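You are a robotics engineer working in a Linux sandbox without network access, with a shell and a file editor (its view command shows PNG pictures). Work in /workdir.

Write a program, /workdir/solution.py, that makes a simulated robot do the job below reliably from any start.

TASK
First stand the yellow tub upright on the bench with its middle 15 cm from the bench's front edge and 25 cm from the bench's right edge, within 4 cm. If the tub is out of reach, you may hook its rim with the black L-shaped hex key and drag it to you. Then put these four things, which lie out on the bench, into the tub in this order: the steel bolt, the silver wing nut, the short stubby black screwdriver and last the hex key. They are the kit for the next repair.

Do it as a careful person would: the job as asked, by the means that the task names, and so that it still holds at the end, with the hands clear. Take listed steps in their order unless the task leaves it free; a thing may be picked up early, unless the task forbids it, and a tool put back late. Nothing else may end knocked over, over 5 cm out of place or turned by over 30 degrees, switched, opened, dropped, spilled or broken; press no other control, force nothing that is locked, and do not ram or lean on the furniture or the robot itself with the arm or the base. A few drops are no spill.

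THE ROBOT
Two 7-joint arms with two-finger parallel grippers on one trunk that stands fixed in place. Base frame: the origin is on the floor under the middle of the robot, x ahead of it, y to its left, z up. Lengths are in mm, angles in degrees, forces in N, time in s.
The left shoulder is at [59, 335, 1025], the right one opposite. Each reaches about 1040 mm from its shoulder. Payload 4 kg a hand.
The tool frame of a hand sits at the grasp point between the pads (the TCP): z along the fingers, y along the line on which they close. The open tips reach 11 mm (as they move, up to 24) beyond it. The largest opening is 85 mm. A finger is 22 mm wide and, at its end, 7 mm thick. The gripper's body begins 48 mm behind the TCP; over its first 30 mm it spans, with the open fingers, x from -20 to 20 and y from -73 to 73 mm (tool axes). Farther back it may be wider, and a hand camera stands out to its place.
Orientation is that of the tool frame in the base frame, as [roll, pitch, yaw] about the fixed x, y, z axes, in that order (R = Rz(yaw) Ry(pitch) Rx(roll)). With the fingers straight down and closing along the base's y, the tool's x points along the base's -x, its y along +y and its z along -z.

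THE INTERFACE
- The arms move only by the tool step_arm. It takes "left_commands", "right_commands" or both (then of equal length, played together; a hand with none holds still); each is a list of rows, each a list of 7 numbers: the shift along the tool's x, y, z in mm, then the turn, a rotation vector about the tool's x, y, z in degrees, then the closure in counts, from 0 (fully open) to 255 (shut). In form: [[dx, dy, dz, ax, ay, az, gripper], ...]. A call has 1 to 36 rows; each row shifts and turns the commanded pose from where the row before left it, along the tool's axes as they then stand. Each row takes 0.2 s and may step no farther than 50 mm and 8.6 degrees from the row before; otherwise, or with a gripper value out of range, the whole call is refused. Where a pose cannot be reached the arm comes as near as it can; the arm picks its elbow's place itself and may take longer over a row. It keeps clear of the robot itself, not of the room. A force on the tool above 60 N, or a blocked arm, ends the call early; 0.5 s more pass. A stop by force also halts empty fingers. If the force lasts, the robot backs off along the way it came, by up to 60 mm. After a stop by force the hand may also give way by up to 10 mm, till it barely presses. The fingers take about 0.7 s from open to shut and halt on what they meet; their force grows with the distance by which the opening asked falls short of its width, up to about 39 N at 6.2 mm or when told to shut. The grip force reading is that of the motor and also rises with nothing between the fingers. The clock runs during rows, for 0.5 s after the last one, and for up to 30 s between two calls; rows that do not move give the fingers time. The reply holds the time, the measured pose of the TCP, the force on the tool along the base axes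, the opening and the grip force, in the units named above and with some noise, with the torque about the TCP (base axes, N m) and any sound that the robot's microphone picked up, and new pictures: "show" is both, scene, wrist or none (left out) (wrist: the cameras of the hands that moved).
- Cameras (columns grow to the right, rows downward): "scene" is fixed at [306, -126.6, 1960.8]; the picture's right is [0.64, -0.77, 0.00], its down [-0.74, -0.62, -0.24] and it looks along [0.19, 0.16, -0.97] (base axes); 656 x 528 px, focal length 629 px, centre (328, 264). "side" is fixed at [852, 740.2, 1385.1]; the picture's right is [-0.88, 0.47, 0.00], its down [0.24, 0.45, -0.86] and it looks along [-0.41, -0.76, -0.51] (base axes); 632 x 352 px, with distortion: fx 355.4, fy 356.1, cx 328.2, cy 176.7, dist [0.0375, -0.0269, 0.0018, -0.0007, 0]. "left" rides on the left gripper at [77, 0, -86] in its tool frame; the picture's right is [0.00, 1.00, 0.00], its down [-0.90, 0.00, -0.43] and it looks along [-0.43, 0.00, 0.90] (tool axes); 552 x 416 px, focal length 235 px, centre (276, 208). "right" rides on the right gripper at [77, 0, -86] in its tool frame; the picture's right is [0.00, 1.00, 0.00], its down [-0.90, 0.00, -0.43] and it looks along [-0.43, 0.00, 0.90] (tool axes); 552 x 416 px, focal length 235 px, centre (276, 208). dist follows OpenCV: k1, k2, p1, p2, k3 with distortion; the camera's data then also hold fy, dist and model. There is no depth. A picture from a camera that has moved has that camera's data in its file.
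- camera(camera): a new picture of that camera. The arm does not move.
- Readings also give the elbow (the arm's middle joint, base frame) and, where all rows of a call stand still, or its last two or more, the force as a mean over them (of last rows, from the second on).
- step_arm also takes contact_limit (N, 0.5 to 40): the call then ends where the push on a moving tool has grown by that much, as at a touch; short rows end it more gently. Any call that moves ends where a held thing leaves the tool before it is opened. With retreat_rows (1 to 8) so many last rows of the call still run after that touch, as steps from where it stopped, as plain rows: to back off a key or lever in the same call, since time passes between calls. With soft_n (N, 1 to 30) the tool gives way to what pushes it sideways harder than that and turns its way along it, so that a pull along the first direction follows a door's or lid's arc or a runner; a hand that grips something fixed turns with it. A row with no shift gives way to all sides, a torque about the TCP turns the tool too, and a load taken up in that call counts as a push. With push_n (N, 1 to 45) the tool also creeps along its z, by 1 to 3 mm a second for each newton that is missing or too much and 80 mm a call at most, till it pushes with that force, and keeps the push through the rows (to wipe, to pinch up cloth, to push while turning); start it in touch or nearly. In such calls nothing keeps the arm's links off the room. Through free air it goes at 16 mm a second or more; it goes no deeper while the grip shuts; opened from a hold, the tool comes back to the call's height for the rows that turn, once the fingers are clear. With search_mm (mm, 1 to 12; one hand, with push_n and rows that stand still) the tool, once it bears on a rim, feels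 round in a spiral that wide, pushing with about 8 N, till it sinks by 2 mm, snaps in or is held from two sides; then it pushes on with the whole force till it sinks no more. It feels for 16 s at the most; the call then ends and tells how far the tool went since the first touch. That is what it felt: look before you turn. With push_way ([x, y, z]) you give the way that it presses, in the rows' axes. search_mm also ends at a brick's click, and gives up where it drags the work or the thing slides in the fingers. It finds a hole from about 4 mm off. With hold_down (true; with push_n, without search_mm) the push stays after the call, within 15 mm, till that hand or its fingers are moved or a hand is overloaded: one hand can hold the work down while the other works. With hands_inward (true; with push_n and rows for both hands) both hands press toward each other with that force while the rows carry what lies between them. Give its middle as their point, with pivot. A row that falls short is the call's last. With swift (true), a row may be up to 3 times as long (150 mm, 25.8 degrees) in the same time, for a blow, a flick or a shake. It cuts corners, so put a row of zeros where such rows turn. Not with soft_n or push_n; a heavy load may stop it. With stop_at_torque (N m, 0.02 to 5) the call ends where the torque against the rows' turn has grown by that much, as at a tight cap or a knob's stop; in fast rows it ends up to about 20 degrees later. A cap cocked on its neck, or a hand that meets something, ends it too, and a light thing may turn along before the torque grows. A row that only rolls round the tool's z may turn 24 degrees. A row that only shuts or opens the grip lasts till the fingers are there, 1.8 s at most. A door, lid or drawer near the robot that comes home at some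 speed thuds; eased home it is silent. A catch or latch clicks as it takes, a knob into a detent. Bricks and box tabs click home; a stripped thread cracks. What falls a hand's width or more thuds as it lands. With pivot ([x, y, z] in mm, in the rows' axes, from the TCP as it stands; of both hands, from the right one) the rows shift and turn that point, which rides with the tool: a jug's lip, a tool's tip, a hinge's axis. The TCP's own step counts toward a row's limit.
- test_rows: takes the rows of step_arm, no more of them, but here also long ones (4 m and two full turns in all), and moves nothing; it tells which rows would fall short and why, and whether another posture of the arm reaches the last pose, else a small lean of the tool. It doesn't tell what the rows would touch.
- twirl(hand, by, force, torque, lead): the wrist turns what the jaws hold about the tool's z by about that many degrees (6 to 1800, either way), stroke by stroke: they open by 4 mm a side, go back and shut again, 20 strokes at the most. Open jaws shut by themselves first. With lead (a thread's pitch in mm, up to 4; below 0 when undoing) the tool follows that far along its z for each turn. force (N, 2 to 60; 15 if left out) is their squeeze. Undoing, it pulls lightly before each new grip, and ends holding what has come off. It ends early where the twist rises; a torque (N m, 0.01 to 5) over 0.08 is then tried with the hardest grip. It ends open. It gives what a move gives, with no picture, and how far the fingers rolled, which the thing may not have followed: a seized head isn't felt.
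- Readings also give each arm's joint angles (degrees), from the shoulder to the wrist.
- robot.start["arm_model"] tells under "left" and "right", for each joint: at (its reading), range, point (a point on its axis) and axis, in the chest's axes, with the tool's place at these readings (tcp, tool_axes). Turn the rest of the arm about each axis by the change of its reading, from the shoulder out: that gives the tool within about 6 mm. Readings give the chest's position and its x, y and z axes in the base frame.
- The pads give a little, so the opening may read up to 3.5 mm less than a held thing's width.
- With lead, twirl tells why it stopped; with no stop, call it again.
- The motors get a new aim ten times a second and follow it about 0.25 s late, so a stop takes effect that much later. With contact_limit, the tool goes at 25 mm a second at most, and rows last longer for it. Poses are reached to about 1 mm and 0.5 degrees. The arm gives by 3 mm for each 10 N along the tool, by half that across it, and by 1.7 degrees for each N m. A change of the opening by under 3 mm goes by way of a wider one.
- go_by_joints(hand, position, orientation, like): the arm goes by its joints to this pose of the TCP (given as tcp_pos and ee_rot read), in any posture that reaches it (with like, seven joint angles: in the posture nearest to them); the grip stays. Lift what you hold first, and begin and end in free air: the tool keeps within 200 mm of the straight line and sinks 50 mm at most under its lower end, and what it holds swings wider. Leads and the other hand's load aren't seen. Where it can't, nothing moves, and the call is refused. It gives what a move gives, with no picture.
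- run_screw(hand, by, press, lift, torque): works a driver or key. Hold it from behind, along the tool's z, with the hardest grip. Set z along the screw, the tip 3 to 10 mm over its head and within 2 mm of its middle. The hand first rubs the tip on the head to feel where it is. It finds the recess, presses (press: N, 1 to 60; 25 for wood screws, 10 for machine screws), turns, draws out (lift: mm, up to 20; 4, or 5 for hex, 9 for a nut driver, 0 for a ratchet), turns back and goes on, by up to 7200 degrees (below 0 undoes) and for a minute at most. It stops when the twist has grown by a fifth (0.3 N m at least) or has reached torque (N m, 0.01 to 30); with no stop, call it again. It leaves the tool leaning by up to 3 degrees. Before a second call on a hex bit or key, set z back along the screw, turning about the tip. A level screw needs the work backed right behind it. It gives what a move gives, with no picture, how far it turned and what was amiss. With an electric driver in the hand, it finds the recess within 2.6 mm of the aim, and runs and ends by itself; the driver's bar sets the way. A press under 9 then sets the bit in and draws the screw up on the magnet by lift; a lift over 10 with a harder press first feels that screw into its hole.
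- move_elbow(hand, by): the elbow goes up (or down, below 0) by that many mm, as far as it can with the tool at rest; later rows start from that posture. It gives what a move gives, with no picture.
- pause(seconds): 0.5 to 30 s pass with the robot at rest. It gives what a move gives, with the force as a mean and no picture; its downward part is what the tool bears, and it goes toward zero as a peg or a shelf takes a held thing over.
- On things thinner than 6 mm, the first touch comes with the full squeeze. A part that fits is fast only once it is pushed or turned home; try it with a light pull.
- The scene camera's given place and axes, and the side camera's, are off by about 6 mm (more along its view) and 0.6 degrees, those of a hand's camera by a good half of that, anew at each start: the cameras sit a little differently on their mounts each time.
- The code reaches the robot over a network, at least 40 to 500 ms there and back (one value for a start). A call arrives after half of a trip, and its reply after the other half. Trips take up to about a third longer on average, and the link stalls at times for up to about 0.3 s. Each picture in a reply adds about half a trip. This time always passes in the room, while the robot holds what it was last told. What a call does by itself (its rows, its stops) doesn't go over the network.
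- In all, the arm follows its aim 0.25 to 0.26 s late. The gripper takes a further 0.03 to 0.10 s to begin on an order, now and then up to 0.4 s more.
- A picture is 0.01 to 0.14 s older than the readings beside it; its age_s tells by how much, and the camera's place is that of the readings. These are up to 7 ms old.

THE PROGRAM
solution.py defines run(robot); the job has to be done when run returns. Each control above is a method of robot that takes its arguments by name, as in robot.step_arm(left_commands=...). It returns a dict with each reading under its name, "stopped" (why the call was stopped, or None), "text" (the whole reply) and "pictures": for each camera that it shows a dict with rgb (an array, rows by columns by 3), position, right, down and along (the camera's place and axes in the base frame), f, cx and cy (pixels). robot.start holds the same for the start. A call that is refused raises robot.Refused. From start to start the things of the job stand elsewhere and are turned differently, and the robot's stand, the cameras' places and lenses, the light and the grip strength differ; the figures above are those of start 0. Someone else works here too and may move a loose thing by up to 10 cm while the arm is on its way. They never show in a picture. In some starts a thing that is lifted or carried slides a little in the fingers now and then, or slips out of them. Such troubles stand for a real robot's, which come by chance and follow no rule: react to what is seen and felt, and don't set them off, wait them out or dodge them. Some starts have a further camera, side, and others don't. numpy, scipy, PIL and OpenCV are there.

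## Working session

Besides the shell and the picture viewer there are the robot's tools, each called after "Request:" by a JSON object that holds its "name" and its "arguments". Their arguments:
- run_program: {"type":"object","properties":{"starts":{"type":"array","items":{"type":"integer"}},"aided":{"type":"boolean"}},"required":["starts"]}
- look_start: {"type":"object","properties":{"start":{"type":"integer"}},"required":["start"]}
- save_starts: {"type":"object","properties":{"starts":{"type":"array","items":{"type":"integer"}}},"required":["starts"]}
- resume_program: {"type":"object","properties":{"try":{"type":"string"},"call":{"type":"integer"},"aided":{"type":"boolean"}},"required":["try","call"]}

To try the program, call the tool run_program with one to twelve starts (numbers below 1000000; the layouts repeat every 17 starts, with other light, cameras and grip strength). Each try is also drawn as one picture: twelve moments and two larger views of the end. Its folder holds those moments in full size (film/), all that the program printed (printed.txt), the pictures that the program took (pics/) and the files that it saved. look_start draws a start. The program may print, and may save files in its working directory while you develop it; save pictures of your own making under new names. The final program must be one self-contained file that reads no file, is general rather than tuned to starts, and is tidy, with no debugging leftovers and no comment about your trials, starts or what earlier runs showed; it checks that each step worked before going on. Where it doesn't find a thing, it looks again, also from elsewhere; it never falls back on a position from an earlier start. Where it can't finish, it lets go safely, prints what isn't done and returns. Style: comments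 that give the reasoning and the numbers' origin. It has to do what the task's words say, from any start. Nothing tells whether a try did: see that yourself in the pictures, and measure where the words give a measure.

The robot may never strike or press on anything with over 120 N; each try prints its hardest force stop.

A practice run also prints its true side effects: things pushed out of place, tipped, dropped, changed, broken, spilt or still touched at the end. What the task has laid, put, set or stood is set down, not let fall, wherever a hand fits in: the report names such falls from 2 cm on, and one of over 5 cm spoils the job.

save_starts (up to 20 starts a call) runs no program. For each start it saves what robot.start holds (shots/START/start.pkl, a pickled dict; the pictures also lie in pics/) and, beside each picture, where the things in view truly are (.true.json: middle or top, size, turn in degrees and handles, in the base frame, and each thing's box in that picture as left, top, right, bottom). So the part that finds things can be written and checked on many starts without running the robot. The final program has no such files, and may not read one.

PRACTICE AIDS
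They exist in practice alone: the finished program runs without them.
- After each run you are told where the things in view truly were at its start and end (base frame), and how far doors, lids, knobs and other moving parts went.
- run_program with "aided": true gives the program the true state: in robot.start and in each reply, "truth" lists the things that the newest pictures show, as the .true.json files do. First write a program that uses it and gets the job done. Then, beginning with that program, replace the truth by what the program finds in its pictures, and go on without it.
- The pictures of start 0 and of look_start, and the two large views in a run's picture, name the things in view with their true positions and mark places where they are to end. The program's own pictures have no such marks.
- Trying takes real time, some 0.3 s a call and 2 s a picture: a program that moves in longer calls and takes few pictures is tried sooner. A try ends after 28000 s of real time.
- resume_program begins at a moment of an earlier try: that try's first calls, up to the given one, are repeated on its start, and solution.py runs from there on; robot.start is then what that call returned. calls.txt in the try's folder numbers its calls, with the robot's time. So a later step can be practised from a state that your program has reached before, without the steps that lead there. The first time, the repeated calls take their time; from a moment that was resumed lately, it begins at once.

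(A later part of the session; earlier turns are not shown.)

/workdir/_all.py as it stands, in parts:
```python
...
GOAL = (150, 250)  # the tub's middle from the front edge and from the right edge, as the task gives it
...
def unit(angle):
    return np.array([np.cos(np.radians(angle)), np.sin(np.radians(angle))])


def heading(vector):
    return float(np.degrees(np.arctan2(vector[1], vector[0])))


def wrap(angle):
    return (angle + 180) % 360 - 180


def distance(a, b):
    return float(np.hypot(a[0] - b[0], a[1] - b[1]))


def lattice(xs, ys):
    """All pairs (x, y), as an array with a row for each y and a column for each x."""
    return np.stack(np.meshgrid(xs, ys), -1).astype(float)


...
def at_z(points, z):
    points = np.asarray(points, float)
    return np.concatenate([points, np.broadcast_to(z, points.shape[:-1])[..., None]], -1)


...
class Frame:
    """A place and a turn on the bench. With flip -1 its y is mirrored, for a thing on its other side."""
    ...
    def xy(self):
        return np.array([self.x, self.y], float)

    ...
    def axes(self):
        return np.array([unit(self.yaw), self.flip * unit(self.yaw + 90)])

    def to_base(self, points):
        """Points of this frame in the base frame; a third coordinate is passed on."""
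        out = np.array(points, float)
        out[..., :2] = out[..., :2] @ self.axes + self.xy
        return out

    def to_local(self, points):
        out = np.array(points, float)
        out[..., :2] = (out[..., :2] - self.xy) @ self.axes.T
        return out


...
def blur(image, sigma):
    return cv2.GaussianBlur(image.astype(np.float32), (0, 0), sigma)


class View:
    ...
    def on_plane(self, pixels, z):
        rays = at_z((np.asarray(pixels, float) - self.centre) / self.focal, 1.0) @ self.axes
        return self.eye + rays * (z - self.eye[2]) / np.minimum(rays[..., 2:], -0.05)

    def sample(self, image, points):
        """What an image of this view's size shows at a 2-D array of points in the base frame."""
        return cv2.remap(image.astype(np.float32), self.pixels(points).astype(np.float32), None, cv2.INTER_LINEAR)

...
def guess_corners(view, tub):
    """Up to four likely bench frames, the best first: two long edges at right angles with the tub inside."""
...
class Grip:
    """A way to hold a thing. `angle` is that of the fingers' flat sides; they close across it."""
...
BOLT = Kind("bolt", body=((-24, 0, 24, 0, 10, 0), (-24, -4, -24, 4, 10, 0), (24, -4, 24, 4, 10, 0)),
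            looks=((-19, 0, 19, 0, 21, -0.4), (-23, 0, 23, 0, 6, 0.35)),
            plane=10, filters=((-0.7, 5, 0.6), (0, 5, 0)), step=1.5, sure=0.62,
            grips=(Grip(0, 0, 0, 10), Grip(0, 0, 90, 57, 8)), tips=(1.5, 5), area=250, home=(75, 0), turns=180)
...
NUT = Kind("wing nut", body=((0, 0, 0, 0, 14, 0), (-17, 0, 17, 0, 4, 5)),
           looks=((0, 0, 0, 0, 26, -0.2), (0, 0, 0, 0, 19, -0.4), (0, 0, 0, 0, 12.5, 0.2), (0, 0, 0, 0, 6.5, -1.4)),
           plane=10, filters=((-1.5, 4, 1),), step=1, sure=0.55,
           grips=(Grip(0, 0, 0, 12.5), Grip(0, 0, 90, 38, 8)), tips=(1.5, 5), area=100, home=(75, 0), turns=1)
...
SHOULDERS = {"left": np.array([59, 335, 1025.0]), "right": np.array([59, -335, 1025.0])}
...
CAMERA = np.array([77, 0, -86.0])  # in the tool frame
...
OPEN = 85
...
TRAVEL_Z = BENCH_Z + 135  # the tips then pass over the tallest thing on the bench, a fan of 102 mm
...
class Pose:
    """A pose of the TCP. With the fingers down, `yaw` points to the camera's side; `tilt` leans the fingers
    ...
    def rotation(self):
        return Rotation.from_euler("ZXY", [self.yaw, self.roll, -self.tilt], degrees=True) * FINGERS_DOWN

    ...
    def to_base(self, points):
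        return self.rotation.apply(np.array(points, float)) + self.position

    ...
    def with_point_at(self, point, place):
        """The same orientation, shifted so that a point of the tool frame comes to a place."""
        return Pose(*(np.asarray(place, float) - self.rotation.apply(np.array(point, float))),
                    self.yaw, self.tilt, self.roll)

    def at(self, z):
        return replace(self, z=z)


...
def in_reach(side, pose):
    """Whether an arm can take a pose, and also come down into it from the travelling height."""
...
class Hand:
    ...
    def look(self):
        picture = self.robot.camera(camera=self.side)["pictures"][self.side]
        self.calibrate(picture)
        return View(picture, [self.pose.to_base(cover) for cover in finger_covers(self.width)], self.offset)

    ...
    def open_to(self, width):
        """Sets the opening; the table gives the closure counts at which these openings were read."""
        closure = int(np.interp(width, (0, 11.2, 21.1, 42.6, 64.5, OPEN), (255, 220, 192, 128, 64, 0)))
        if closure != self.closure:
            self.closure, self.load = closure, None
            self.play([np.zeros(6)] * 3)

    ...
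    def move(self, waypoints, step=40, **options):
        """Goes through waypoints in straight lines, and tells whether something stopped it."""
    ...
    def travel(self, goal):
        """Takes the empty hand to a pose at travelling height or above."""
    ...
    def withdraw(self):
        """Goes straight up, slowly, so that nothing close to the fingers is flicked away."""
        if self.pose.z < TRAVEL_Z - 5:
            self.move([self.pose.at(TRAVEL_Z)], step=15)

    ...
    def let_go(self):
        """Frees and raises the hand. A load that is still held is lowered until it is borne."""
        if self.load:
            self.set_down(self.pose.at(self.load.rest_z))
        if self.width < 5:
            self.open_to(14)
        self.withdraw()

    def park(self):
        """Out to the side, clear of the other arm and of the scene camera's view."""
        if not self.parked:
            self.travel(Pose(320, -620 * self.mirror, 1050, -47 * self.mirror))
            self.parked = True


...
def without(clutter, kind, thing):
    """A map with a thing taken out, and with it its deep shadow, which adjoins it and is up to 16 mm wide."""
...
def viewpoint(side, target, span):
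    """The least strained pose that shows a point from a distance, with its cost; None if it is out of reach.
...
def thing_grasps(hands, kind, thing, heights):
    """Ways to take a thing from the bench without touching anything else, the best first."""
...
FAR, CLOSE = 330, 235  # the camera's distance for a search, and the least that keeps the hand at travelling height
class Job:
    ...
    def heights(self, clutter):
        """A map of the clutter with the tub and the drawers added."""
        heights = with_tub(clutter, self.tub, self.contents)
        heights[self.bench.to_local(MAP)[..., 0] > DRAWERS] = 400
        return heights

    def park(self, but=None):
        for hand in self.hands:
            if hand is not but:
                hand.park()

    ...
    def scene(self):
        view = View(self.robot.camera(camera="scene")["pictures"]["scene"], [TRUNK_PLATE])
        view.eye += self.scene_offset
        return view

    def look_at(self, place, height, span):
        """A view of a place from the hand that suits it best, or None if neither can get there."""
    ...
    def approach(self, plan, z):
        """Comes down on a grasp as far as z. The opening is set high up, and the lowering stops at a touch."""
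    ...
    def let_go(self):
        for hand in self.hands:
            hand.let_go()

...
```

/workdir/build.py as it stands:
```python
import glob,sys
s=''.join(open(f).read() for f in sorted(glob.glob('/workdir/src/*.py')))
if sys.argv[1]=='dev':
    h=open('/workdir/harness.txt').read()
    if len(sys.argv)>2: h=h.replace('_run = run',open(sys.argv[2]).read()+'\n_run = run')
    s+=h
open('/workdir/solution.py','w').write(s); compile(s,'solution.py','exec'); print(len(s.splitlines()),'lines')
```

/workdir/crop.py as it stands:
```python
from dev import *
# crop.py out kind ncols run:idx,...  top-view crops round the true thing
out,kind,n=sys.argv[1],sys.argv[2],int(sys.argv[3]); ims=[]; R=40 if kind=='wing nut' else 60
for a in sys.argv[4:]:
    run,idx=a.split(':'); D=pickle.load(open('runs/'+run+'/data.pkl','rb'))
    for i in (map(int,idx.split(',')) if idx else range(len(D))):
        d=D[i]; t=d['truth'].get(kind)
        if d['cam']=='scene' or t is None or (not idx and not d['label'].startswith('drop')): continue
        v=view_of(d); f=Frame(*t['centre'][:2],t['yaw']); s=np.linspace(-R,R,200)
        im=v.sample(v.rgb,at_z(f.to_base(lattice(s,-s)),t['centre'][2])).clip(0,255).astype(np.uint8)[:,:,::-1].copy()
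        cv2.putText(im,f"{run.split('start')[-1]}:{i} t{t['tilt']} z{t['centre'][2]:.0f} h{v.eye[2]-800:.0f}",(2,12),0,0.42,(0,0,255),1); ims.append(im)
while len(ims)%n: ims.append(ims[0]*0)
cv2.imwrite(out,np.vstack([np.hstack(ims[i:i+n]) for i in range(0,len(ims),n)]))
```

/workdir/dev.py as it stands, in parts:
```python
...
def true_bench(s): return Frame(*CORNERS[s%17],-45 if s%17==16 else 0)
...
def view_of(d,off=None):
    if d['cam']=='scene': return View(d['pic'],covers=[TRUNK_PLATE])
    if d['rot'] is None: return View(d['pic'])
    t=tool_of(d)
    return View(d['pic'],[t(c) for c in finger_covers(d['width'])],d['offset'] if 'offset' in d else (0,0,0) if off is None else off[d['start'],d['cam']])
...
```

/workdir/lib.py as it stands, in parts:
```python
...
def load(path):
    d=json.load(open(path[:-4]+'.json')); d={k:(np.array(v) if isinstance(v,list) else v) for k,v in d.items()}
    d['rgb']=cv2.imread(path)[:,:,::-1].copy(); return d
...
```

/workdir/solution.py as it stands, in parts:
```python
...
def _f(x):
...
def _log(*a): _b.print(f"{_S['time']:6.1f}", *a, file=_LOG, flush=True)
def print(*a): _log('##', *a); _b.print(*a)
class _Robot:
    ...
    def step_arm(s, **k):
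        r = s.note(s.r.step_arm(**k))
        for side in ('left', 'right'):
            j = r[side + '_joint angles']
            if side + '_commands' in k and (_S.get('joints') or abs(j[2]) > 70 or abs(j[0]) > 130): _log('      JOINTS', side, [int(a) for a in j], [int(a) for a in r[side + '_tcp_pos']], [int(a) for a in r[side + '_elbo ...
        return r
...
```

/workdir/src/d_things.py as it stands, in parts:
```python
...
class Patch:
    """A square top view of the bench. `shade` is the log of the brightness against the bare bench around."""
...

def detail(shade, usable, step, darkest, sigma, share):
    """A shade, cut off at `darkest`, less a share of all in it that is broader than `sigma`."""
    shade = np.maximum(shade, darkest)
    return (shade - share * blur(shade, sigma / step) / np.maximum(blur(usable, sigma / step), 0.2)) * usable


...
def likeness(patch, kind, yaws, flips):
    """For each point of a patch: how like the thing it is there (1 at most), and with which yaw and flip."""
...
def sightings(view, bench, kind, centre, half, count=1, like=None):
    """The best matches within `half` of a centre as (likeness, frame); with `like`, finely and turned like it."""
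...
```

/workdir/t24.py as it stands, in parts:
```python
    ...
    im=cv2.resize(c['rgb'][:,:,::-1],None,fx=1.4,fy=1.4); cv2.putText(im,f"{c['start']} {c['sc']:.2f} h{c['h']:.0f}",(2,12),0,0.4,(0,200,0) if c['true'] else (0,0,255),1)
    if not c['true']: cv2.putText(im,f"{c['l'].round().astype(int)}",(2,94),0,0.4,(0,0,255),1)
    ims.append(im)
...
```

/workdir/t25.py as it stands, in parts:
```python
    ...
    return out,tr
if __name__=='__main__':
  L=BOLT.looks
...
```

View /workdir/v/a.png

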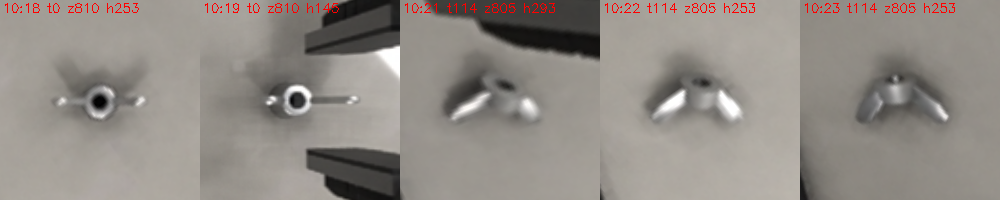

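```bash
cd /workdir; cat > hook_drop.py <<'E'
_CORN=[(310,-300)]*3+[(360,-300)]*2+[(410,-300),(410,-250),(360,-350),(360,-350),(360,-300),(410,-300),(310,-300),(360,-350),(410,-300),(360,-250),(360,-350),(78,-502)]
def run(robot):
    J = Job(robot); J.park(); J.scene()
    rng = np.random.default_rng(int(robot.start['left_tcp_pos'][0]))
    t = _S['now']['parts tub']; J.tub = Frame(*t['centre'][:2], t['yaw'] - 90)
    cs = sorted(set(_CORN)); g = guess_corners(J.scene(), J.tub.xy)
    c = min(((distance(c, f.xy), c) for c in cs for f in g))[1]; J.bench = Frame(*c, -45 if c[0] == 78 else 0)
    goal = J.bench.to_base(GOAL)
    for name, kind, n in (('wing nut', NUT, 7), ('bolt', BOLT, 2)):
      for i in range(n):
        t = _S['now'].get(name)
        if t is None: break
        J.look_at(np.array(t['centre'][:2]), 10, CLOSE); t = _S['now'][name]
        f = Frame(*t['centre'][:2], t['yaw']); side = kind is NUT and t['tilt'] > 20
        k = replace(kind, grips=(Grip(0, 0, 0, 16),)) if side else replace(kind, grips=kind.grips[:1])
        G = thing_grasps(J.hands, k, f, J.heights(without(J.clutter, kind, f)) * 0)
        if not G: break
        p = G[0]; h = p.hand
        J.approach(p, p.grasp.z); h.open_to(0); _log('GRIP', name, 'tilt', t['tilt'], 'w', h.width)
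        if h.width < 3: h.open_to(30); h.withdraw(); continue
        h.load = p.load; lift = rng.choice([22, 22, 40, 82])
        a = rng.uniform(0, 360); start = goal - 50 * unit(a) + rng.uniform(-20, 20, 2) + (0 if kind is NUT else J.bench.axes[1] * 60)
        yaw = heading(start - SHOULDERS[h.side][:2]) + rng.uniform(-60, 60)
        try:
            h.move([h.pose.at(930)]); _log('HELD', name, _S['now'][name]['tilt'], 'w', h.width)
            h.move([Pose(*start, 930, yaw), Pose(*start, p.grasp.z + lift, yaw, rng.choice([0, 0, 25]))])
        except Setback: _log('SLIPPED'); h.let_go(); continue
        d = h.pose.rotation.inv().apply([*(25 * unit(a)), 0]); h.load = None
        h.reading = robot.step_arm(**{h.side + '_commands': [[*map(float, d), 0, 0, 0, 255 if j < 1 else 120] for j in range(4)] + [[0, 0, 0, 0, 0, 0, 120]] * 3}); h.closure = 120
        h.withdraw(); J.look_at(goal, 10, FAR) if i == 0 else None
        t = _S['now'][name]; _log('DROP', name, lift, 'tilt', t['tilt'], t['centre'], 'rolled', _f(Frame(*start, a).to_local(t['centre'][:2])))
        if t['tilt'] > 20 or kind is BOLT:
            _S['label'] = 'drop'
            for j in range(3):
                c = np.array(t['centre'][:2]) + rng.uniform(-1, 1, 2) * (25, 25, 90)[j]
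                _, pose = viewpoint(h.side, at_z(c, 810), (CLOSE, CLOSE, FAR)[j]); sight = CAMERA + (CLOSE, CLOSE, FAR)[j] * np.array([-0.208, 0, 0.978])
                q = replace(pose, yaw=pose.yaw + rng.uniform(-70, 70)).with_point_at(sight, at_z(c, 810)); q = q.at(max(q.z, TRAVEL_Z))
                h.travel(q if in_reach(h.side, q) else pose); h.open_to(OPEN); h.look()
            _S['label'] = ''
E
python3 build.py dev hook_drop.py
```

```text
1513 lines
```

Request:
{"name": "run_program", "arguments": {"starts": [17,20,22,24,28,31], "aided": true}}

```text
start 17: the program ran to its end; ended at 374 s after 196 calls; force stops 0; side effects: none; picture: runs/014_start17/film.png
truly, at the start (base frame, mm): parts tub middle [706.0, -206.0, 835.0], turned -101.0 degrees; bolt middle [344.0, 210.0, 809.0], turned -111.0 degrees; wing nut middle [595.0, 372.0, 810.0], turned 156.0 degrees; stubby screwdriver middle [344.0, -206.0, 816.0], turned 133.0 degrees; large hex key middle [479.0, 158.0, 804.0], turned -4.0 degrees; pencil middle [649.0, -62.0, 804.0], turned -4.0 degrees
truly, at the end (base frame, mm): parts tub middle [706.0, -206.0, 835.0], turned -101.0 degrees; bolt middle [449.0, 56.0, 809.0], turned 54.0 degrees; wing nut middle [444.0, -17.0, 810.0], turned -113.0 degrees; stubby screwdriver middle [344.0, -206.0, 816.0], turned 133.0 degrees; large hex key middle [479.0, 158.0, 804.0], turned -4.0 degrees; fan plug middle [616.0, 264.0, 807.0], turned 11.0 degrees; fan lock ring middle [615.0, 275.0, 808.0], turned to 360.0 degrees (shut 0.0, open 360.0); pencil middle [649.0, -62.0, 804.0], turned -4.0 degrees; heater lead middle [645.0, 622.0, 805.0]; thermostat middle [670.0, 550.0, 828.0], turned -90.0 degrees; heater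 lock ring middle [664.0, 498.0, 832.0], turned to 0.0 degrees (shut 0.0, open 360.0); heater plug middle [664.0, 487.0, 832.0], turned 104.0 degrees; notebook middle [460.0, 950.0, 806.0], turned 0.0 degrees
truly, parts that move: heater lock ring turns from 0 (shut) to 360 (open) degrees: 0 at the start, 0 to 0 on the way, 0 at the end; fan lock ring turns from 0 (shut) to 360 (open) degrees: 360 at the start, 360 to 360 on the way, 360 at the end; sensor housing slides from 0 (shut) to 0 (open) mm: 0 at the start, 0 to 0 on the way, 0 at the end; unit button slides from 0 (shut) to 2 (open) mm: -0 at the start, -0 to -0 on the way, -0 at the end; output socket slides from 0 (shut) to 0 (open) mm: 0 at the start, 0 to 0 on the way, 0 at the end; power button slides from 0 (shut) to 1 (open) mm: -0 at the start, -0 to -0 on the way, -0 at the end; settings button slides from 0 (shut) to 1 (open) mm: -0 at the start, -0 to -0 on the way, -0 at the end; fan rotor turns from 0 (shut) to 360 (open) degrees: -0 at the start, -0 to -0 on the way, -0 at the end

start 20: the program ran to its end; ended at 287 s after 139 calls; force stops 0; side effects: bolt was dropped, not set down; bolt was let fall 8 cm into its place; wing nut was let fall 5 cm into its place; picture: runs/014_start20/film.png
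truly, at the start (base frame, mm): parts tub middle [775.0, -203.0, 835.0], turned -90.0 degrees; bolt middle [564.0, 97.0, 809.0], turned 107.0 degrees; wing nut middle [408.0, 294.0, 810.0], turned -143.0 degrees; stubby screwdriver middle [396.0, -235.0, 816.0], turned 86.0 degrees; large hex key middle [586.0, 232.0, 804.0], turned -134.0 degrees; fan plug middle [666.0, 264.0, 807.0], turned 11.0 degrees; fan lock ring middle [665.0, 275.0, 808.0], turned to 360.0 degrees (shut 0.0, open 360.0)
truly, at the end (base frame, mm): parts tub middle [775.0, -203.0, 835.0], turned -90.0 degrees; bolt middle [494.0, 35.0, 806.0], turned 101.0 degrees; wing nut middle [547.0, 32.0, 805.0], turned -74.0 degrees; stubby screwdriver middle [396.0, -235.0, 816.0], turned 86.0 degrees; large hex key middle [586.0, 232.0, 804.0], turned -134.0 degrees; fan plug middle [666.0, 264.0, 807.0], turned 11.0 degrees; fan lock ring middle [665.0, 275.0, 808.0], turned to 360.0 degrees (shut 0.0, open 360.0); pencil middle [703.0, -62.0, 804.0], turned -4.0 degrees
truly, parts that move: fan lock ring turns from 0 (shut) to 360 (open) degrees: 360 at the start, 360 to 360 on the way, 360 at the end; heater lock ring turns from 0 (shut) to 360 (open) degrees: 0 at the start, 0 to 0 on the way, 0 at the end; fan rotor turns from 0 (shut) to 360 (open) degrees: -0 at the start, -0 to -0 on the way, -0 at the end

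start 22: the program ran to its end; ended at 281 s after 142 calls; force stops 0; side effects: none; picture: runs/014_start22/film.png
truly, at the start (base frame, mm): parts tub middle [686.0, -190.0, 835.0], turned -8.0 degrees; bolt middle [619.0, 224.0, 809.0], turned 21.0 degrees; wing nut middle [536.0, 418.0, 810.0], turned 32.0 degrees; stubby screwdriver middle [452.0, -216.0, 816.0], turned -117.0 degrees; large hex key middle [459.0, 183.0, 804.0], turned 177.0 degrees
truly, at the end (base frame, mm): parts tub middle [686.0, -190.0, 835.0], turned -8.0 degrees; bolt middle [563.0, 26.0, 807.0], turned -73.0 degrees; wing nut middle [126.0, -152.0, 56.0], turned -9.0 degrees; stubby screwdriver middle [452.0, -216.0, 816.0], turned -117.0 degrees; large hex key middle [459.0, 183.0, 804.0], turned 177.0 degrees; pencil middle [749.0, -62.0, 804.0], turned -4.0 degrees; fan plug middle [716.0, 264.0, 807.0], turned 11.0 degrees
truly, parts that move: fan lock ring turns from 0 (shut) to 360 (open) degrees: 360 at the start, 360 to 360 on the way, 360 at the end; fan rotor turns from 0 (shut) to 360 (open) degrees: -0 at the start, -0 to -0 on the way, -0 at the end

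start 24: the program crashed; ended at 305 s after 124 calls; force stops 0; side effects: stray wing nut is still touched; bolt was dropped, not set down; stray wing nut was dropped, not set down; bolt was let fall 7 cm into its place; wing nut was let fall 8 cm into its place; picture: runs/014_start24/film.png
truly, at the start (base frame, mm): parts tub middle [756.0, -230.0, 835.0], turned -90.0 degrees; bolt middle [520.0, 213.0, 809.0], turned -75.0 degrees; wing nut middle [386.0, 127.0, 810.0], turned -61.0 degrees; stubby screwdriver middle [399.0, -286.0, 816.0], turned 170.0 degrees; large hex key middle [599.0, 80.0, 804.0], turned -114.0 degrees; fan plug middle [666.0, 214.0, 807.0], turned 11.0 degrees; fan lock ring middle [665.0, 225.0, 808.0], turned to 360.0 degrees (shut 0.0, open 360.0)
truly, at the end (base frame, mm): parts tub middle [756.0, -230.0, 835.0], turned -90.0 degrees; bolt middle [591.0, -55.0, 809.0], turned 27.0 degrees; wing nut middle [591.0, -77.0, 810.0], turned -39.0 degrees; stubby screwdriver middle [399.0, -286.0, 816.0], turned 170.0 degrees; large hex key middle [599.0, 80.0, 804.0], turned -114.0 degrees; pencil middle [696.0, -112.0, 804.0], turned -4.0 degrees; fan lead middle [782.0, 18.0, 802.0]; fan plug middle [666.0, 214.0, 807.0], turned 11.0 degrees; fan lock ring middle [665.0, 225.0, 808.0], turned to 360.0 degrees (shut 0.0, open 360.0); marker pen middle [906.0, -140.0, 809.0], turned -20.0 degrees; cooling fan middle [915.0, 100.0, 851.0], turned -140.0 degrees; fan rotor middle [914.0, 101.0, 856.0], turned to -0.0 degrees (shut 0.0, open 360.0); nut middle [928.0, -268.0, 818.0], turned -90.0 degrees; nut middle [954.0, -242.0, 818.0], turned -70.0 degrees; steel parts dish middle [946.0, -260.0, 821.0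], turned -90.0 degrees; nut middle [964.0, -274.0, 818.0], turned -40.0 degrees
truly, parts that move: fan lock ring turns from 0 (shut) to 360 (open) degrees: 360 at the start, 360 to 360 on the way, 360 at the end; fan rotor turns from 0 (shut) to 360 (open) degrees: -0 at the start, -0 to -0 on the way, -0 at the end
Traceback (most recent call last):
  File "solution.py", line 1510, in run
    try: _run(_Robot(robot))
         ~~~~^^^^^^^^^^^^^^^
  File "solution.py", line 1484, in run
    J.approach(p, p.grasp.z); h.open_to(0); _log('GRIP', name, 'tilt', t['tilt'], 'w', h.width)
    ~~~~~~~~~~^^^^^^^^^^^^^^
  File "solution.py", line 1221, in approach
    raise Setback("the fingers met something on the way down")
<run_path>.Setback: the fingers met something on the way down

start 28: the program ran to its end; ended at 322 s after 162 calls; force stops 0; side effects: wing nut was let fall 4 cm into its place; picture: runs/014_start28/film.png
truly, at the start (base frame, mm): parts tub middle [710.0, -194.0, 835.0], turned -16.0 degrees; bolt middle [461.0, 193.0, 809.0], turned 166.0 degrees; wing nut middle [437.0, 249.0, 810.0], turned -93.0 degrees; stubby screwdriver middle [550.0, -204.0, 816.0], turned 25.0 degrees; large hex key middle [374.0, 163.0, 804.0], turned 109.0 degrees; fan plug middle [616.0, 264.0, 807.0], turned 11.0 degrees; fan lock ring middle [615.0, 275.0, 808.0], turned to 360.0 degrees (shut 0.0, open 360.0); pencil middle [654.0, -62.0, 804.0], turned -4.0 degrees; fan lead middle [732.0, 68.0, 802.0]
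truly, at the end (base frame, mm): parts tub middle [710.0, -194.0, 835.0], turned -16.0 degrees; bolt middle [453.0, 13.0, 805.0], turned -173.0 degrees; wing nut middle [522.0, -93.0, 806.0], turned 123.0 degrees; stubby screwdriver middle [550.0, -204.0, 816.0], turned 25.0 degrees; large hex key middle [374.0, 163.0, 804.0], turned 109.0 degrees; heater lead middle [645.0, 622.0, 805.0]; pencil middle [654.0, -62.0, 804.0], turned -4.0 degrees; thermostat middle [670.0, 550.0, 828.0], turned -90.0 degrees; heater lock ring middle [664.0, 498.0, 832.0], turned to 0.0 degrees (shut 0.0, open 360.0); heater plug middle [664.0, 487.0, 832.0], turned 104.0 degrees
truly, parts that move: fan lock ring turns from 0 (shut) to 360 (open) degrees: 360 at the start, 360 to 360 on the way, 360 at the end; heater lock ring turns from 0 (shut) to 360 (open) degrees: 0 at the start, 0 to 0 on the way, 0 at the end; sensor housing slides from 0 (shut) to 0 (open) mm: 0 at the start, 0 to 0 on the way, 0 at the end; fan rotor turns from 0 (shut) to 360 (open) degrees: -0 at the start, -0 to -0 on the way, -0 at the end

start 31: the program ran to its end; ended at 322 s after 167 calls; force stops 0; side effects: bolt was dropped, not set down; stray wing nut was dropped, not set down; bolt was let fall 8 cm into its place; wing nut was let fall 6 cm into its place; picture: runs/014_start31/film.png
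truly, at the start (base frame, mm): parts tub middle [780.0, -176.0, 835.0], turned 54.0 degrees; bolt middle [660.0, -34.0, 809.0], turned 33.0 degrees; wing nut middle [569.0, 250.0, 810.0], turned 42.0 degrees; stubby screwdriver middle [504.0, -194.0, 816.0], turned -51.0 degrees; large hex key middle [501.0, 363.0, 804.0], turned -124.0 degrees; fan plug middle [666.0, 314.0, 807.0], turned 11.0 degrees; fan lock ring middle [665.0, 325.0, 808.0], turned to 360.0 degrees (shut 0.0, open 360.0)
truly, at the end (base frame, mm): parts tub middle [780.0, -176.0, 835.0], turned 54.0 degrees; bolt middle [435.0, 111.0, 805.0], turned 26.0 degrees; wing nut middle [505.0, -8.0, 805.0], turned -52.0 degrees; stubby screwdriver middle [504.0, -194.0, 816.0], turned -51.0 degrees; large hex key middle [501.0, 363.0, 804.0], turned -124.0 degrees; pencil middle [792.0, -12.0, 804.0], turned -4.0 degrees; fan lead middle [782.0, 118.0, 802.0]; fan plug middle [666.0, 314.0, 807.0], turned 11.0 degrees; fan lock ring middle [665.0, 325.0, 808.0], turned to 360.0 degrees (shut 0.0, open 360.0)
truly, parts that move: fan lock ring turns from 0 (shut) to 360 (open) degrees: 360 at the start, 360 to 360 on the way, 360 at the end; heater lock ring turns from 0 (shut) to 360 (open) degrees: 0 at the start, 0 to 0 on the way, 0 at the end; fan rotor turns from 0 (shut) to 360 (open) degrees: -0 at the start, -0 to -0 on the way, -0 at the end; sensor housing slides from 0 (shut) to 0 (open) mm: 0 at the start, 0 to 0 on the way, 0 at the end; unit button slides from 0 (shut) to 2 (open) mm: -0 at the start, -0 to -0 on the way, -0 at the end; bottom right small parts cabinet drawer slides from 0 (shut) to 125 (open) mm: 0 at the start, 0 to 0 on the way, 0 at the end
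```

```bash
cd /workdir; for r in runs/014_*; do echo "== $r"; grep -h "GRIP\|DROP\|SLIPPED\|HELD" $r/log.txt | cut -c8- | sed 's/wing nut/nut/; s/\.0//g' | tr '\n' ';' | sed 's/GRIP/\nG/g; s/HELD [a-z]*/H/g; s/DROP [a-z]*/D/g'; echo; done
```

```text
== runs/014_start17

G nut tilt 0 w 12.4;H 0 w 12.4;D 40 tilt 0 [447, -52, 810] rolled [28.1 1.75];
G nut tilt 0 w 12.2;H 0 w 12.2;D 82 tilt 114 [416, -71, 805] rolled [51 32];
G nut tilt 114 w 16.7;H 111 w 16.7;D 40 tilt 90 [418, -18, 806] rolled [66 51];
G nut tilt 90 w 15.1;H 90 w 15.1;D 22 tilt 50 [483, -82, 811] rolled [66 -2.5];
G nut tilt 50 w 14.8;H 47 w 14.8;D 40 tilt 0 [403, -85, 810] rolled [2.8 -27.9];
G nut tilt 0 w 12.5;H 0 w 12.5;D 82 tilt 114 [528, -28, 805] rolled [26.5 73];
G nut tilt 114 w 8.8;H 98 w 8.8;D 22 tilt 0 [467, -11, 810] rolled [10 -15.9];
G bolt tilt 0 w 9.6;H 0 w 9.6;D 82 tilt 0 [501, -44, 809] rolled [38 68];
G bolt tilt 0 w 9.6;H 1 w 9.6;D 22 tilt 0 [449, 56, 809] rolled [19.1 6.4];
== runs/014_start20

G nut tilt 0 w 12.3;H 0 w 12.3;D 82 tilt 0 [505, 17, 810] rolled [37 -0.23];
G nut tilt 0 w 12.3;H 0 w 12.3;D 82 tilt 0 [513, -8, 810] rolled [40 1.41];
G nut tilt 0 w 12.5;H 0 w 12.5;D 22 tilt 0 [537, -15, 810] rolled [41 -17.5];
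G nut tilt 0 w 12.5;H 0 w 12.5;D 22 tilt 0 [537, 1, 810] rolled [29.6 0.49];
G nut tilt 0 w 12.3;H 0 w 12.3;D 40 tilt 0 [489, 5, 810] rolled [20.6 8.8];
G nut tilt 0 w 12.3;H 0 w 12.3;D 22 tilt 0 [515, 7, 810] rolled [26.4 -0.24];
G nut tilt 0 w 12.3;H 0 w 12.3;D 22 tilt 114 [547, 32, 805] rolled [51 24.5];
G bolt tilt 0 w 9.7;H 0 w 9.7;D 22 tilt 119 [496, 39, 806] rolled [23.1 18.4];
G bolt tilt 119 w 9.9;H 120 w 9.9;D 82 tilt 119 [494, 35, 806] rolled [45 -1.85];
== runs/014_start22

G nut tilt 0 w 12.4;H 0 w 12.4;SLIPPED;
G nut tilt 0 w 12.6;H 0 w 12.6;D 82 tilt 114 [702, -17, 805] rolled [186 3.9];
G nut tilt 114 w 10.9;H 96 w 10.9;D 40 tilt 114 [480, -90, 805] rolled [-18.7 -52];
G nut tilt 114 w 17.1;SLIPPED;
G nut tilt 0 w 0.1;
G nut tilt 0 w 0.1;
G nut tilt 0 w 0.1;
G bolt tilt 0 w 0.3;
G bolt tilt 0 w 9.7;H 1 w 9.7;D 22 tilt 60 [563, 26, 807] rolled [64 -4.7];
== runs/014_start24

G nut tilt 0 w 12.4;H 0 w 12.4;D 40 tilt 0 [490, -95, 810] rolled [36 -0.20];
G nut tilt 0 w 12;H 1 w 12;D 22 tilt 0 [512, -85, 810] rolled [23.2 2.1];
G nut tilt 0 w 12.3;H 0 w 12.3;D 22 tilt 0 [474, -101, 810] rolled [29.8 -09];
G nut tilt 0 w 12.9;H 0 w 12.9;D 40 tilt 0 [524, -126, 810] rolled [12.7 -5.5];
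G nut tilt 0 w 0.1;
G nut tilt 0 w 12.6;H 0 w 12.6;D 82 tilt 0 [503, -61, 810] rolled [27.4 -0.43];
G nut tilt 0 w 12.1;H 0 w 12.1;D 82 tilt 0 [582, -58, 810] rolled [89 48];
G bolt tilt 0 w 9.6;H 1 w 9.6;D 82 tilt 0 [591, -55, 809] rolled [121 63];pproach(p, p.grasp.z); h.open_to(0); _log('
G', name, 'tilt', t['tilt'], 'w', h.width);
== runs/014_start28

G nut tilt 0 w 12.2;H 0 w 12.2;D 22 tilt 0 [448, -38, 810] rolled [30 1.80];
G nut tilt 0 w 12.6;H 1 w 12.6;D 82 tilt 0 [459, -58, 810] rolled [69 1.15];
G nut tilt 0 w 12.4;H 0 w 12.4;D 40 tilt 114 [498, -99, 805] rolled [51 -52];
G nut tilt 114 w 8.5;H 97 w 8.5;D 40 tilt 0 [476, -91, 810] rolled [81 -17];
G nut tilt 0 w 12.3;H 1 w 12.3;D 40 tilt 0 [433, -77, 810] rolled [27.9 -1.73];
G nut tilt 0 w 12.6;H 0 w 12.6;D 82 tilt 0 [451, -55, 810] rolled [40 -0.42];
G nut tilt 0 w 12.3;H 0 w 12.3;D 40 tilt 90 [522, -93, 806] rolled [59 -53];
G bolt tilt 0 w 9.7;H 1 w 9.7;D 22 tilt 60 [496, -4, 808] rolled [16.9 11.2];
G bolt tilt 60 w 9.4;H 60 w 9.4;D 22 tilt 172 [453, 13, 805] rolled [36 10.2];
== runs/014_start31

G nut tilt 0 w 12.3;H 0 w 12.3;SLIPPED;
G nut tilt 0 w 12.6;H 0 w 12.6;D 22 tilt 0 [521, 30, 810] rolled [24.6 -0.38];
G nut tilt 0 w 12.6;H 0 w 12.6;D 82 tilt 0 [499, -22, 810] rolled [38 -0.96];
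G nut tilt 0 w 12.4;H 0 w 12.4;D 22 tilt 114 [523, -10, 805] rolled [51 -2.1];
G nut tilt 114 w 17;H 108 w 17;D 82 tilt 114 [445, 54, 805] rolled [96 -36];
G nut tilt 114 w 9.9;H 98 w 8.9;D 22 tilt 114 [477, 0, 805] rolled [26.7 3.2];
G nut tilt 114 w 16.7;H 112 w 16.7;D 22 tilt 114 [505, -8, 805] rolled [51 -0.26];
G bolt tilt 0 w 9.5;H 0 w 9.5;D 40 tilt 0 [527, 45, 809] rolled [78 -10.5];
G bolt tilt 0 w 10;H 3 w 10;D 82 tilt 172 [435, 111, 805] rolled [126 -48];
```

```bash
cd /workdir; sed -i "s/if d\['cam'\]=='scene' or t is None or (not idx and not d\['label'\].startswith('drop')): continue/if d['cam']=='scene' or t is None or (not idx and not (d['label'].startswith('drop') and distance(d['pic']['position'],t['centre'])<260 and (t['tilt']>20 or kind=='bolt'))): continue/; s/np.linspace(-R,R,200)/np.linspace(-R,R,120)/; s/0,0.42,/0,0.33,/" crop.py; sed -i "s/R=40 if/R=32 if/" crop.py; python3 crop.py v/a.png "wing nut" 10 014_start17: 014_start20: 014_start22: 014_start28: 014_start31:
```

```text
(no output)
```

View /workdir/v/a.png

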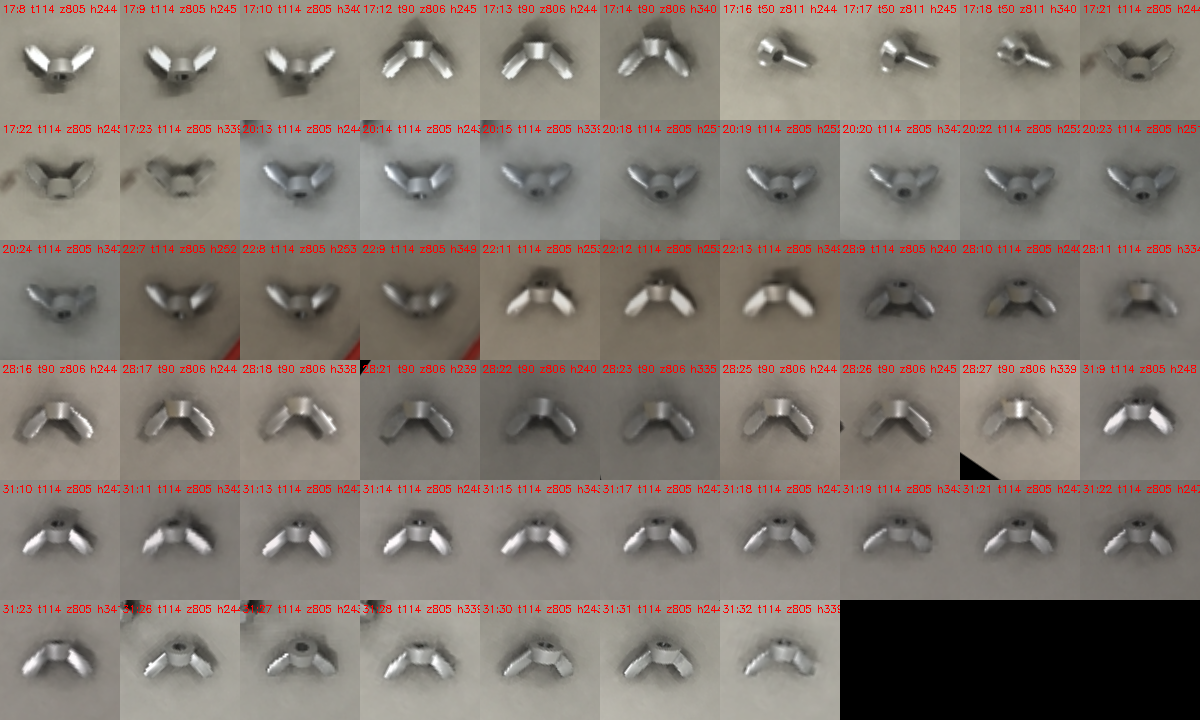

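```bash
cd /workdir; python3 - <<'E'
def sub(f,a,b,n=1):
    s=open(f).read(); assert s.count(a)>=1,(f,a); assert n!=1 or s.count(a)==1,(f,a,s.count(a)); open(f,'w').write(s.replace(a,b))
sub('src/d_things.py','''def detail(shade, usable, step, darkest, sigma, share):
    """A shade, cut off at `darkest`, less a share of all in it that is broader than `sigma`."""
    shade = np.maximum(shade, darkest)
    return (shade - share * blur(shade, sigma / step) / np.maximum(blur(usable, sigma / step), 0.2)) * usable
''','''def detail(shade, usable, step, darkest, sigma, share, spread=0):
    """A shade, cut off at `darkest`, less a share of all in it that is broader than `sigma`.

    With a `spread` only the strength of the detail is kept, smoothed by that much, and not its sign.
    """
    shade = np.maximum(shade, darkest)
    fine = (shade - share * blur(shade, sigma / step) / np.maximum(blur(usable, sigma / step), 0.2)) * usable
    return blur(np.abs(fine), spread / step) if spread else fine
''')
E
cat > mkn.py <<'E'
from dev import *
import types
cv2.setNumThreads(1)
K=replace(NUT,name='t',looks=((-14,-6,-6,3,15,-.3),(14,-6,6,3,15,-.3),(-3,6,3,6,18,-.3),(-15,-7,-7,1,6,.25),(15,-7,7,1,6,.25),(-3,3,3,3,7,.1)),plane=5,filters=((-1.5,2,1,2),),step=1.5,turns=360)
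C=[]
def crop(v,b,xy,**k):
    p=Patch(v,b,xy,75,5,1); n=75
    rgb=v.sample(v.rgb,at_z(lattice(xy[0]+np.arange(-40,40),xy[1]+np.arange(-40,40)),805)).clip(0,255).astype(np.uint8)
    s=slice(25,-25); C.append(dict(k,rgb=rgb,h=v.eye[2]-800,l=b.to_local(xy),p=dict(step=1,usable=p.usable[s,s],shade=p.shade[s,s],tint=p.tint[s,s].astype(np.float32))))
for r in sorted(glob.glob('runs/014_*'))+['runs/013_start10','runs/011_start6','runs/011_start16','runs/011_start15','runs/011_start9']:
    s=int(r.split('start')[1]); b=true_bench(s); seen=[]
    for i,d in enumerate(pickle.load(open(r+'/data.pkl','rb'))):
        if d['cam']=='scene' or 'offset' not in d or d['width']<80: continue
        v=view_of(d); t=d['truth'].get('wing nut'); c=v.on_plane([276,150],800)[:2]
        if t and t['tilt']>20 and 800<t['centre'][2]<812 and distance(c,t['centre'])<130:
            if not any(distance(c,o)<8 for o in seen): crop(v,b,np.array(t['centre'][:2]),true=True,start=s,i=i,yaw=t['yaw'],tilt=t['tilt'])
        elif not any(distance(c,o)<60 for o in seen):
            for sc,m in sightings(v,b,K,c,140,3):
                if sc>0.4 and b.to_local(m.xy)[0]<530 and all(distance(m.xy,d['truth'][n]['centre'])>40 for n in ('wing nut','bolt') if n in d['truth']): crop(v,b,m.xy,true=False,start=s,i=i)
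        else: continue
        seen.append(c)
pickle.dump(C,open('candn.pkl','wb')); print(len(C),sum(c['true'] for c in C))
E
time python3 mkn.py
cat > t27.py <<'E'
from dev import *
import types
cv2.setNumThreads(1)
C=pickle.load(open('candn.pkl','rb'))
def ev(looks,filters,out=None):
    K=replace(NUT,name='t',looks=looks,filters=filters,turns=360); R=[]
    for c in C:
        p=types.SimpleNamespace(**c['p']); sc,turn=likeness(p,K,range(0,360,12),(1,))
        sc=sc[40:61,40:61]; j=np.unravel_index(sc.argmax(),sc.shape); c['sc']=sc[j]; yaw=turn[40:61,40:61][j][0]
        if c['true']: c['err']=(*Frame(0,0,yaw).to_local([j[1]-10,j[0]-10]),wrap(2*(yaw-c['yaw']))/2)
    T=sorted([c for c in C if c['true']],key=lambda c:c['sc']); F=sorted([c for c in C if not c['true']],key=lambda c:-c['sc'])
    E=np.array([c['err'] for c in T if c['tilt']>60 and c['h']<280])
    print(filters,'\n  Tclose',[round(float(c['sc']),2) for c in T if c['h']<280][:7],'med',round(T[len(T)//2]['sc'],2),'Tfar',[round(float(c['sc']),2) for c in T if c['h']>280][:4],'\n  F',[round(float(c['sc']),2) for c in F[:10]],'err mean',E.mean(0).round(1),'max',np.abs(E).max(0).round(1),flush=True)
    if out:
        ims=[]
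        for c in T[:12]+F[:24]:
            im=cv2.resize(c['rgb'][:,:,::-1],(100,100)); cv2.putText(im,f"{c['start']}:{c['i']} {c['sc']:.2f}",(2,12),0,0.4,(0,200,0) if c['true'] else (0,0,255),1); cv2.putText(im,f"{c['l'].round().astype(int)}",(2,96),0,0.35,(0,0,255),1); ims.append(im)
        cv2.imwrite(out,np.vstack([np.hstack(ims[i:i+12]) for i in range(0,36,12)]))
L=((-14,-6,-6,3,15,-.3),(14,-6,6,3,15,-.3),(-3,6,3,6,18,-.3),(-15,-7,-7,1,6,.25),(15,-7,7,1,6,.25),(-3,3,3,3,7,.1))
if __name__=='__main__':
    ev(L,((-1.5,2,1,2),),'v/a.png'); ev(L,((-1.5,4,1),)); ev(L,((-1.5,2,1,2),(-1.5,4,1)),'v/b.png')
E
time python3 t27.py
```

```text
228 65
((-1.5, 2, 1, 2),) 
  Tclose [0.74, 0.75, 0.76, 0.78, 0.78, 0.78, 0.79] med 0.85 Tfar [0.74, 0.8, 0.82, 0.83] 
  F [0.9, 0.87, 0.86, 0.86, 0.85, 0.84, 0.83, 0.83, 0.82, 0.82] err mean [ 0.4  2.8 -1. ] max [ 6.4  5.6 10. ]
((-1.5, 4, 1),) 
  Tclose [0.37, 0.37, 0.37, 0.39, 0.39, 0.39, 0.4] med 0.56 Tfar [0.33, 0.35, 0.36, 0.39] 
  F [0.5, 0.42, 0.42, 0.41, 0.41, 0.41, 0.4, 0.4, 0.4, 0.4] err mean [ 0.1  1.6 -1.9] max [ 4.4  3.6 20. ]
((-1.5, 2, 1, 2), (-1.5, 4, 1)) 
  Tclose [0.51, 0.51, 0.52, 0.53, 0.55, 0.57, 0.58] med 0.68 Tfar [0.49, 0.53, 0.53, 0.55] 
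  F [0.6, 0.56, 0.54, 0.52, 0.52, 0.52, 0.52, 0.52, 0.51, 0.51] err mean [ 0.1  1.7 -1.9] max [ 3.5  3.6 11. ]
real	3m18.236s
user	3m16.539s
sys	0m0.454s

real	1m53.831s
user	1m53.868s
sys	0m0.164s
```

```bash
cd /workdir; python3 -c "
import cv2,numpy as np
cv2.imwrite('v/c.png',np.vstack([cv2.imread('v/a.png'),cv2.imread('v/b.png')]))"
```

```text
(no output)
```

View /workdir/v/c.png

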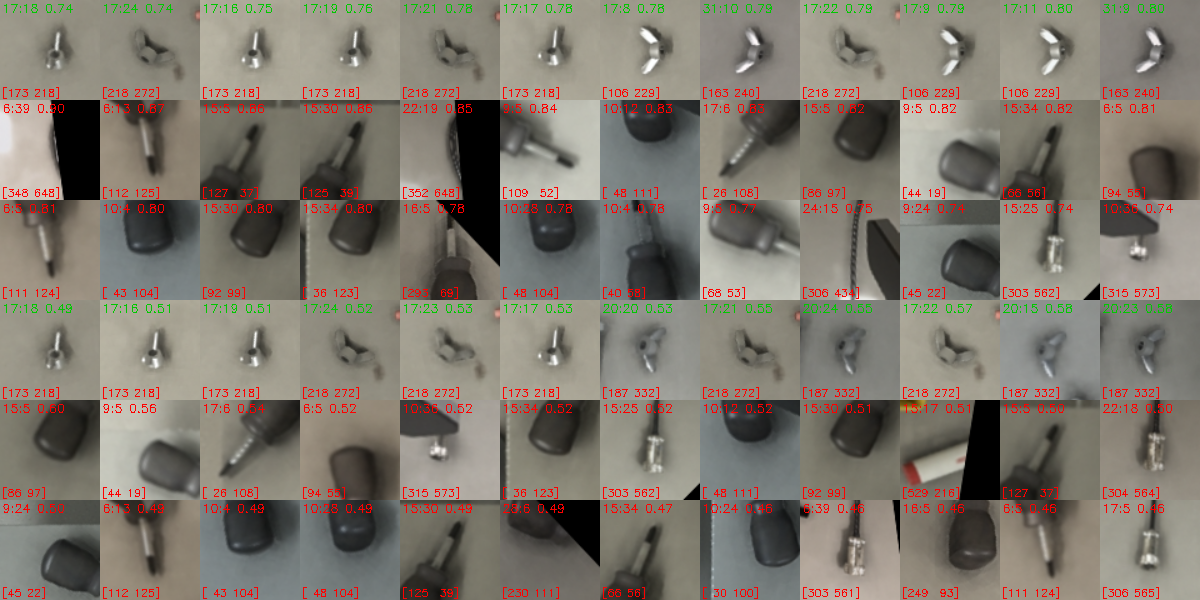

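```bash
cd /workdir; cat > t28.py <<'E'
from t27 import *
L1=((-14,-5,-6,4,15,-.25),(14,-5,6,4,15,-.25),(-3,7,3,7,17,-.3),(-15,-6,-7,2,6,.2),(15,-6,7,2,6,.2),(-3,4,3,4,7,.05))
V=[(L1,((-1.5,2,1,2),(-1.5,4,.5))),(L1,((-1.5,4,.5,2),)),(L1,((-1.5,2,1,2),(-1.5,4,0,3))),(L1,((-1.5,2,1,1),(-1.5,4,.5,2),(-1.5,4,.8)))]
for i in map(int,sys.argv[1:]): ev(*V[i],f'v/n{i}.png')
E
(python3 t28.py 0 1 > v/o1.txt &  python3 t28.py 2 3 > v/o2.txt; wait); cat v/o1.txt v/o2.txt
```

```text
((-1.5, 2, 1, 2), (-1.5, 4, 0.5)) 
  Tclose [0.48, 0.49, 0.5, 0.51, 0.51, 0.52, 0.57] med 0.64 Tfar [0.49, 0.51, 0.58, 0.62] 
  F [0.53, 0.49, 0.46, 0.46, 0.46, 0.45, 0.44, 0.44, 0.44, 0.44] err mean [ 0.1  0.6 -1.6] max [ 3.2  2.2 14. ]
((-1.5, 4, 0.5, 2),) 
  Tclose [0.68, 0.69, 0.72, 0.72, 0.72, 0.72, 0.72] med 0.79 Tfar [0.72, 0.73, 0.75, 0.75] 
  F [0.86, 0.82, 0.77, 0.76, 0.76, 0.74, 0.74, 0.74, 0.73, 0.72] err mean [-0.3 -0.4 -0.8] max [ 3.6  2.8 14. ]
((-1.5, 2, 1, 2), (-1.5, 4, 0, 3)) 
  Tclose [0.67, 0.68, 0.69, 0.69, 0.7, 0.71, 0.71] med 0.77 Tfar [0.7, 0.73, 0.74, 0.74] 
  F [0.76, 0.74, 0.66, 0.65, 0.65, 0.64, 0.62, 0.62, 0.61, 0.61] err mean [-0.1  0.4 -0.5] max [ 2.7  3.1 11. ]
((-1.5, 2, 1, 1), (-1.5, 4, 0.5, 2), (-1.5, 4, 0.8)) 
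  Tclose [0.51, 0.51, 0.52, 0.53, 0.54, 0.54, 0.6] med 0.65 Tfar [0.52, 0.54, 0.61, 0.63] 
  F [0.54, 0.48, 0.48, 0.47, 0.47, 0.46, 0.46, 0.45, 0.44, 0.44] err mean [ 0.2  0.5 -1.9] max [ 3.1  2.2 14. ]
```

```bash
cd /workdir; python3 -c "
import cv2,numpy as np
cv2.imwrite('v/c.png',np.vstack([cv2.imread('v/n2.png')[:200],cv2.imread('v/n3.png')[:200]]))"
```

```text
(no output)
```

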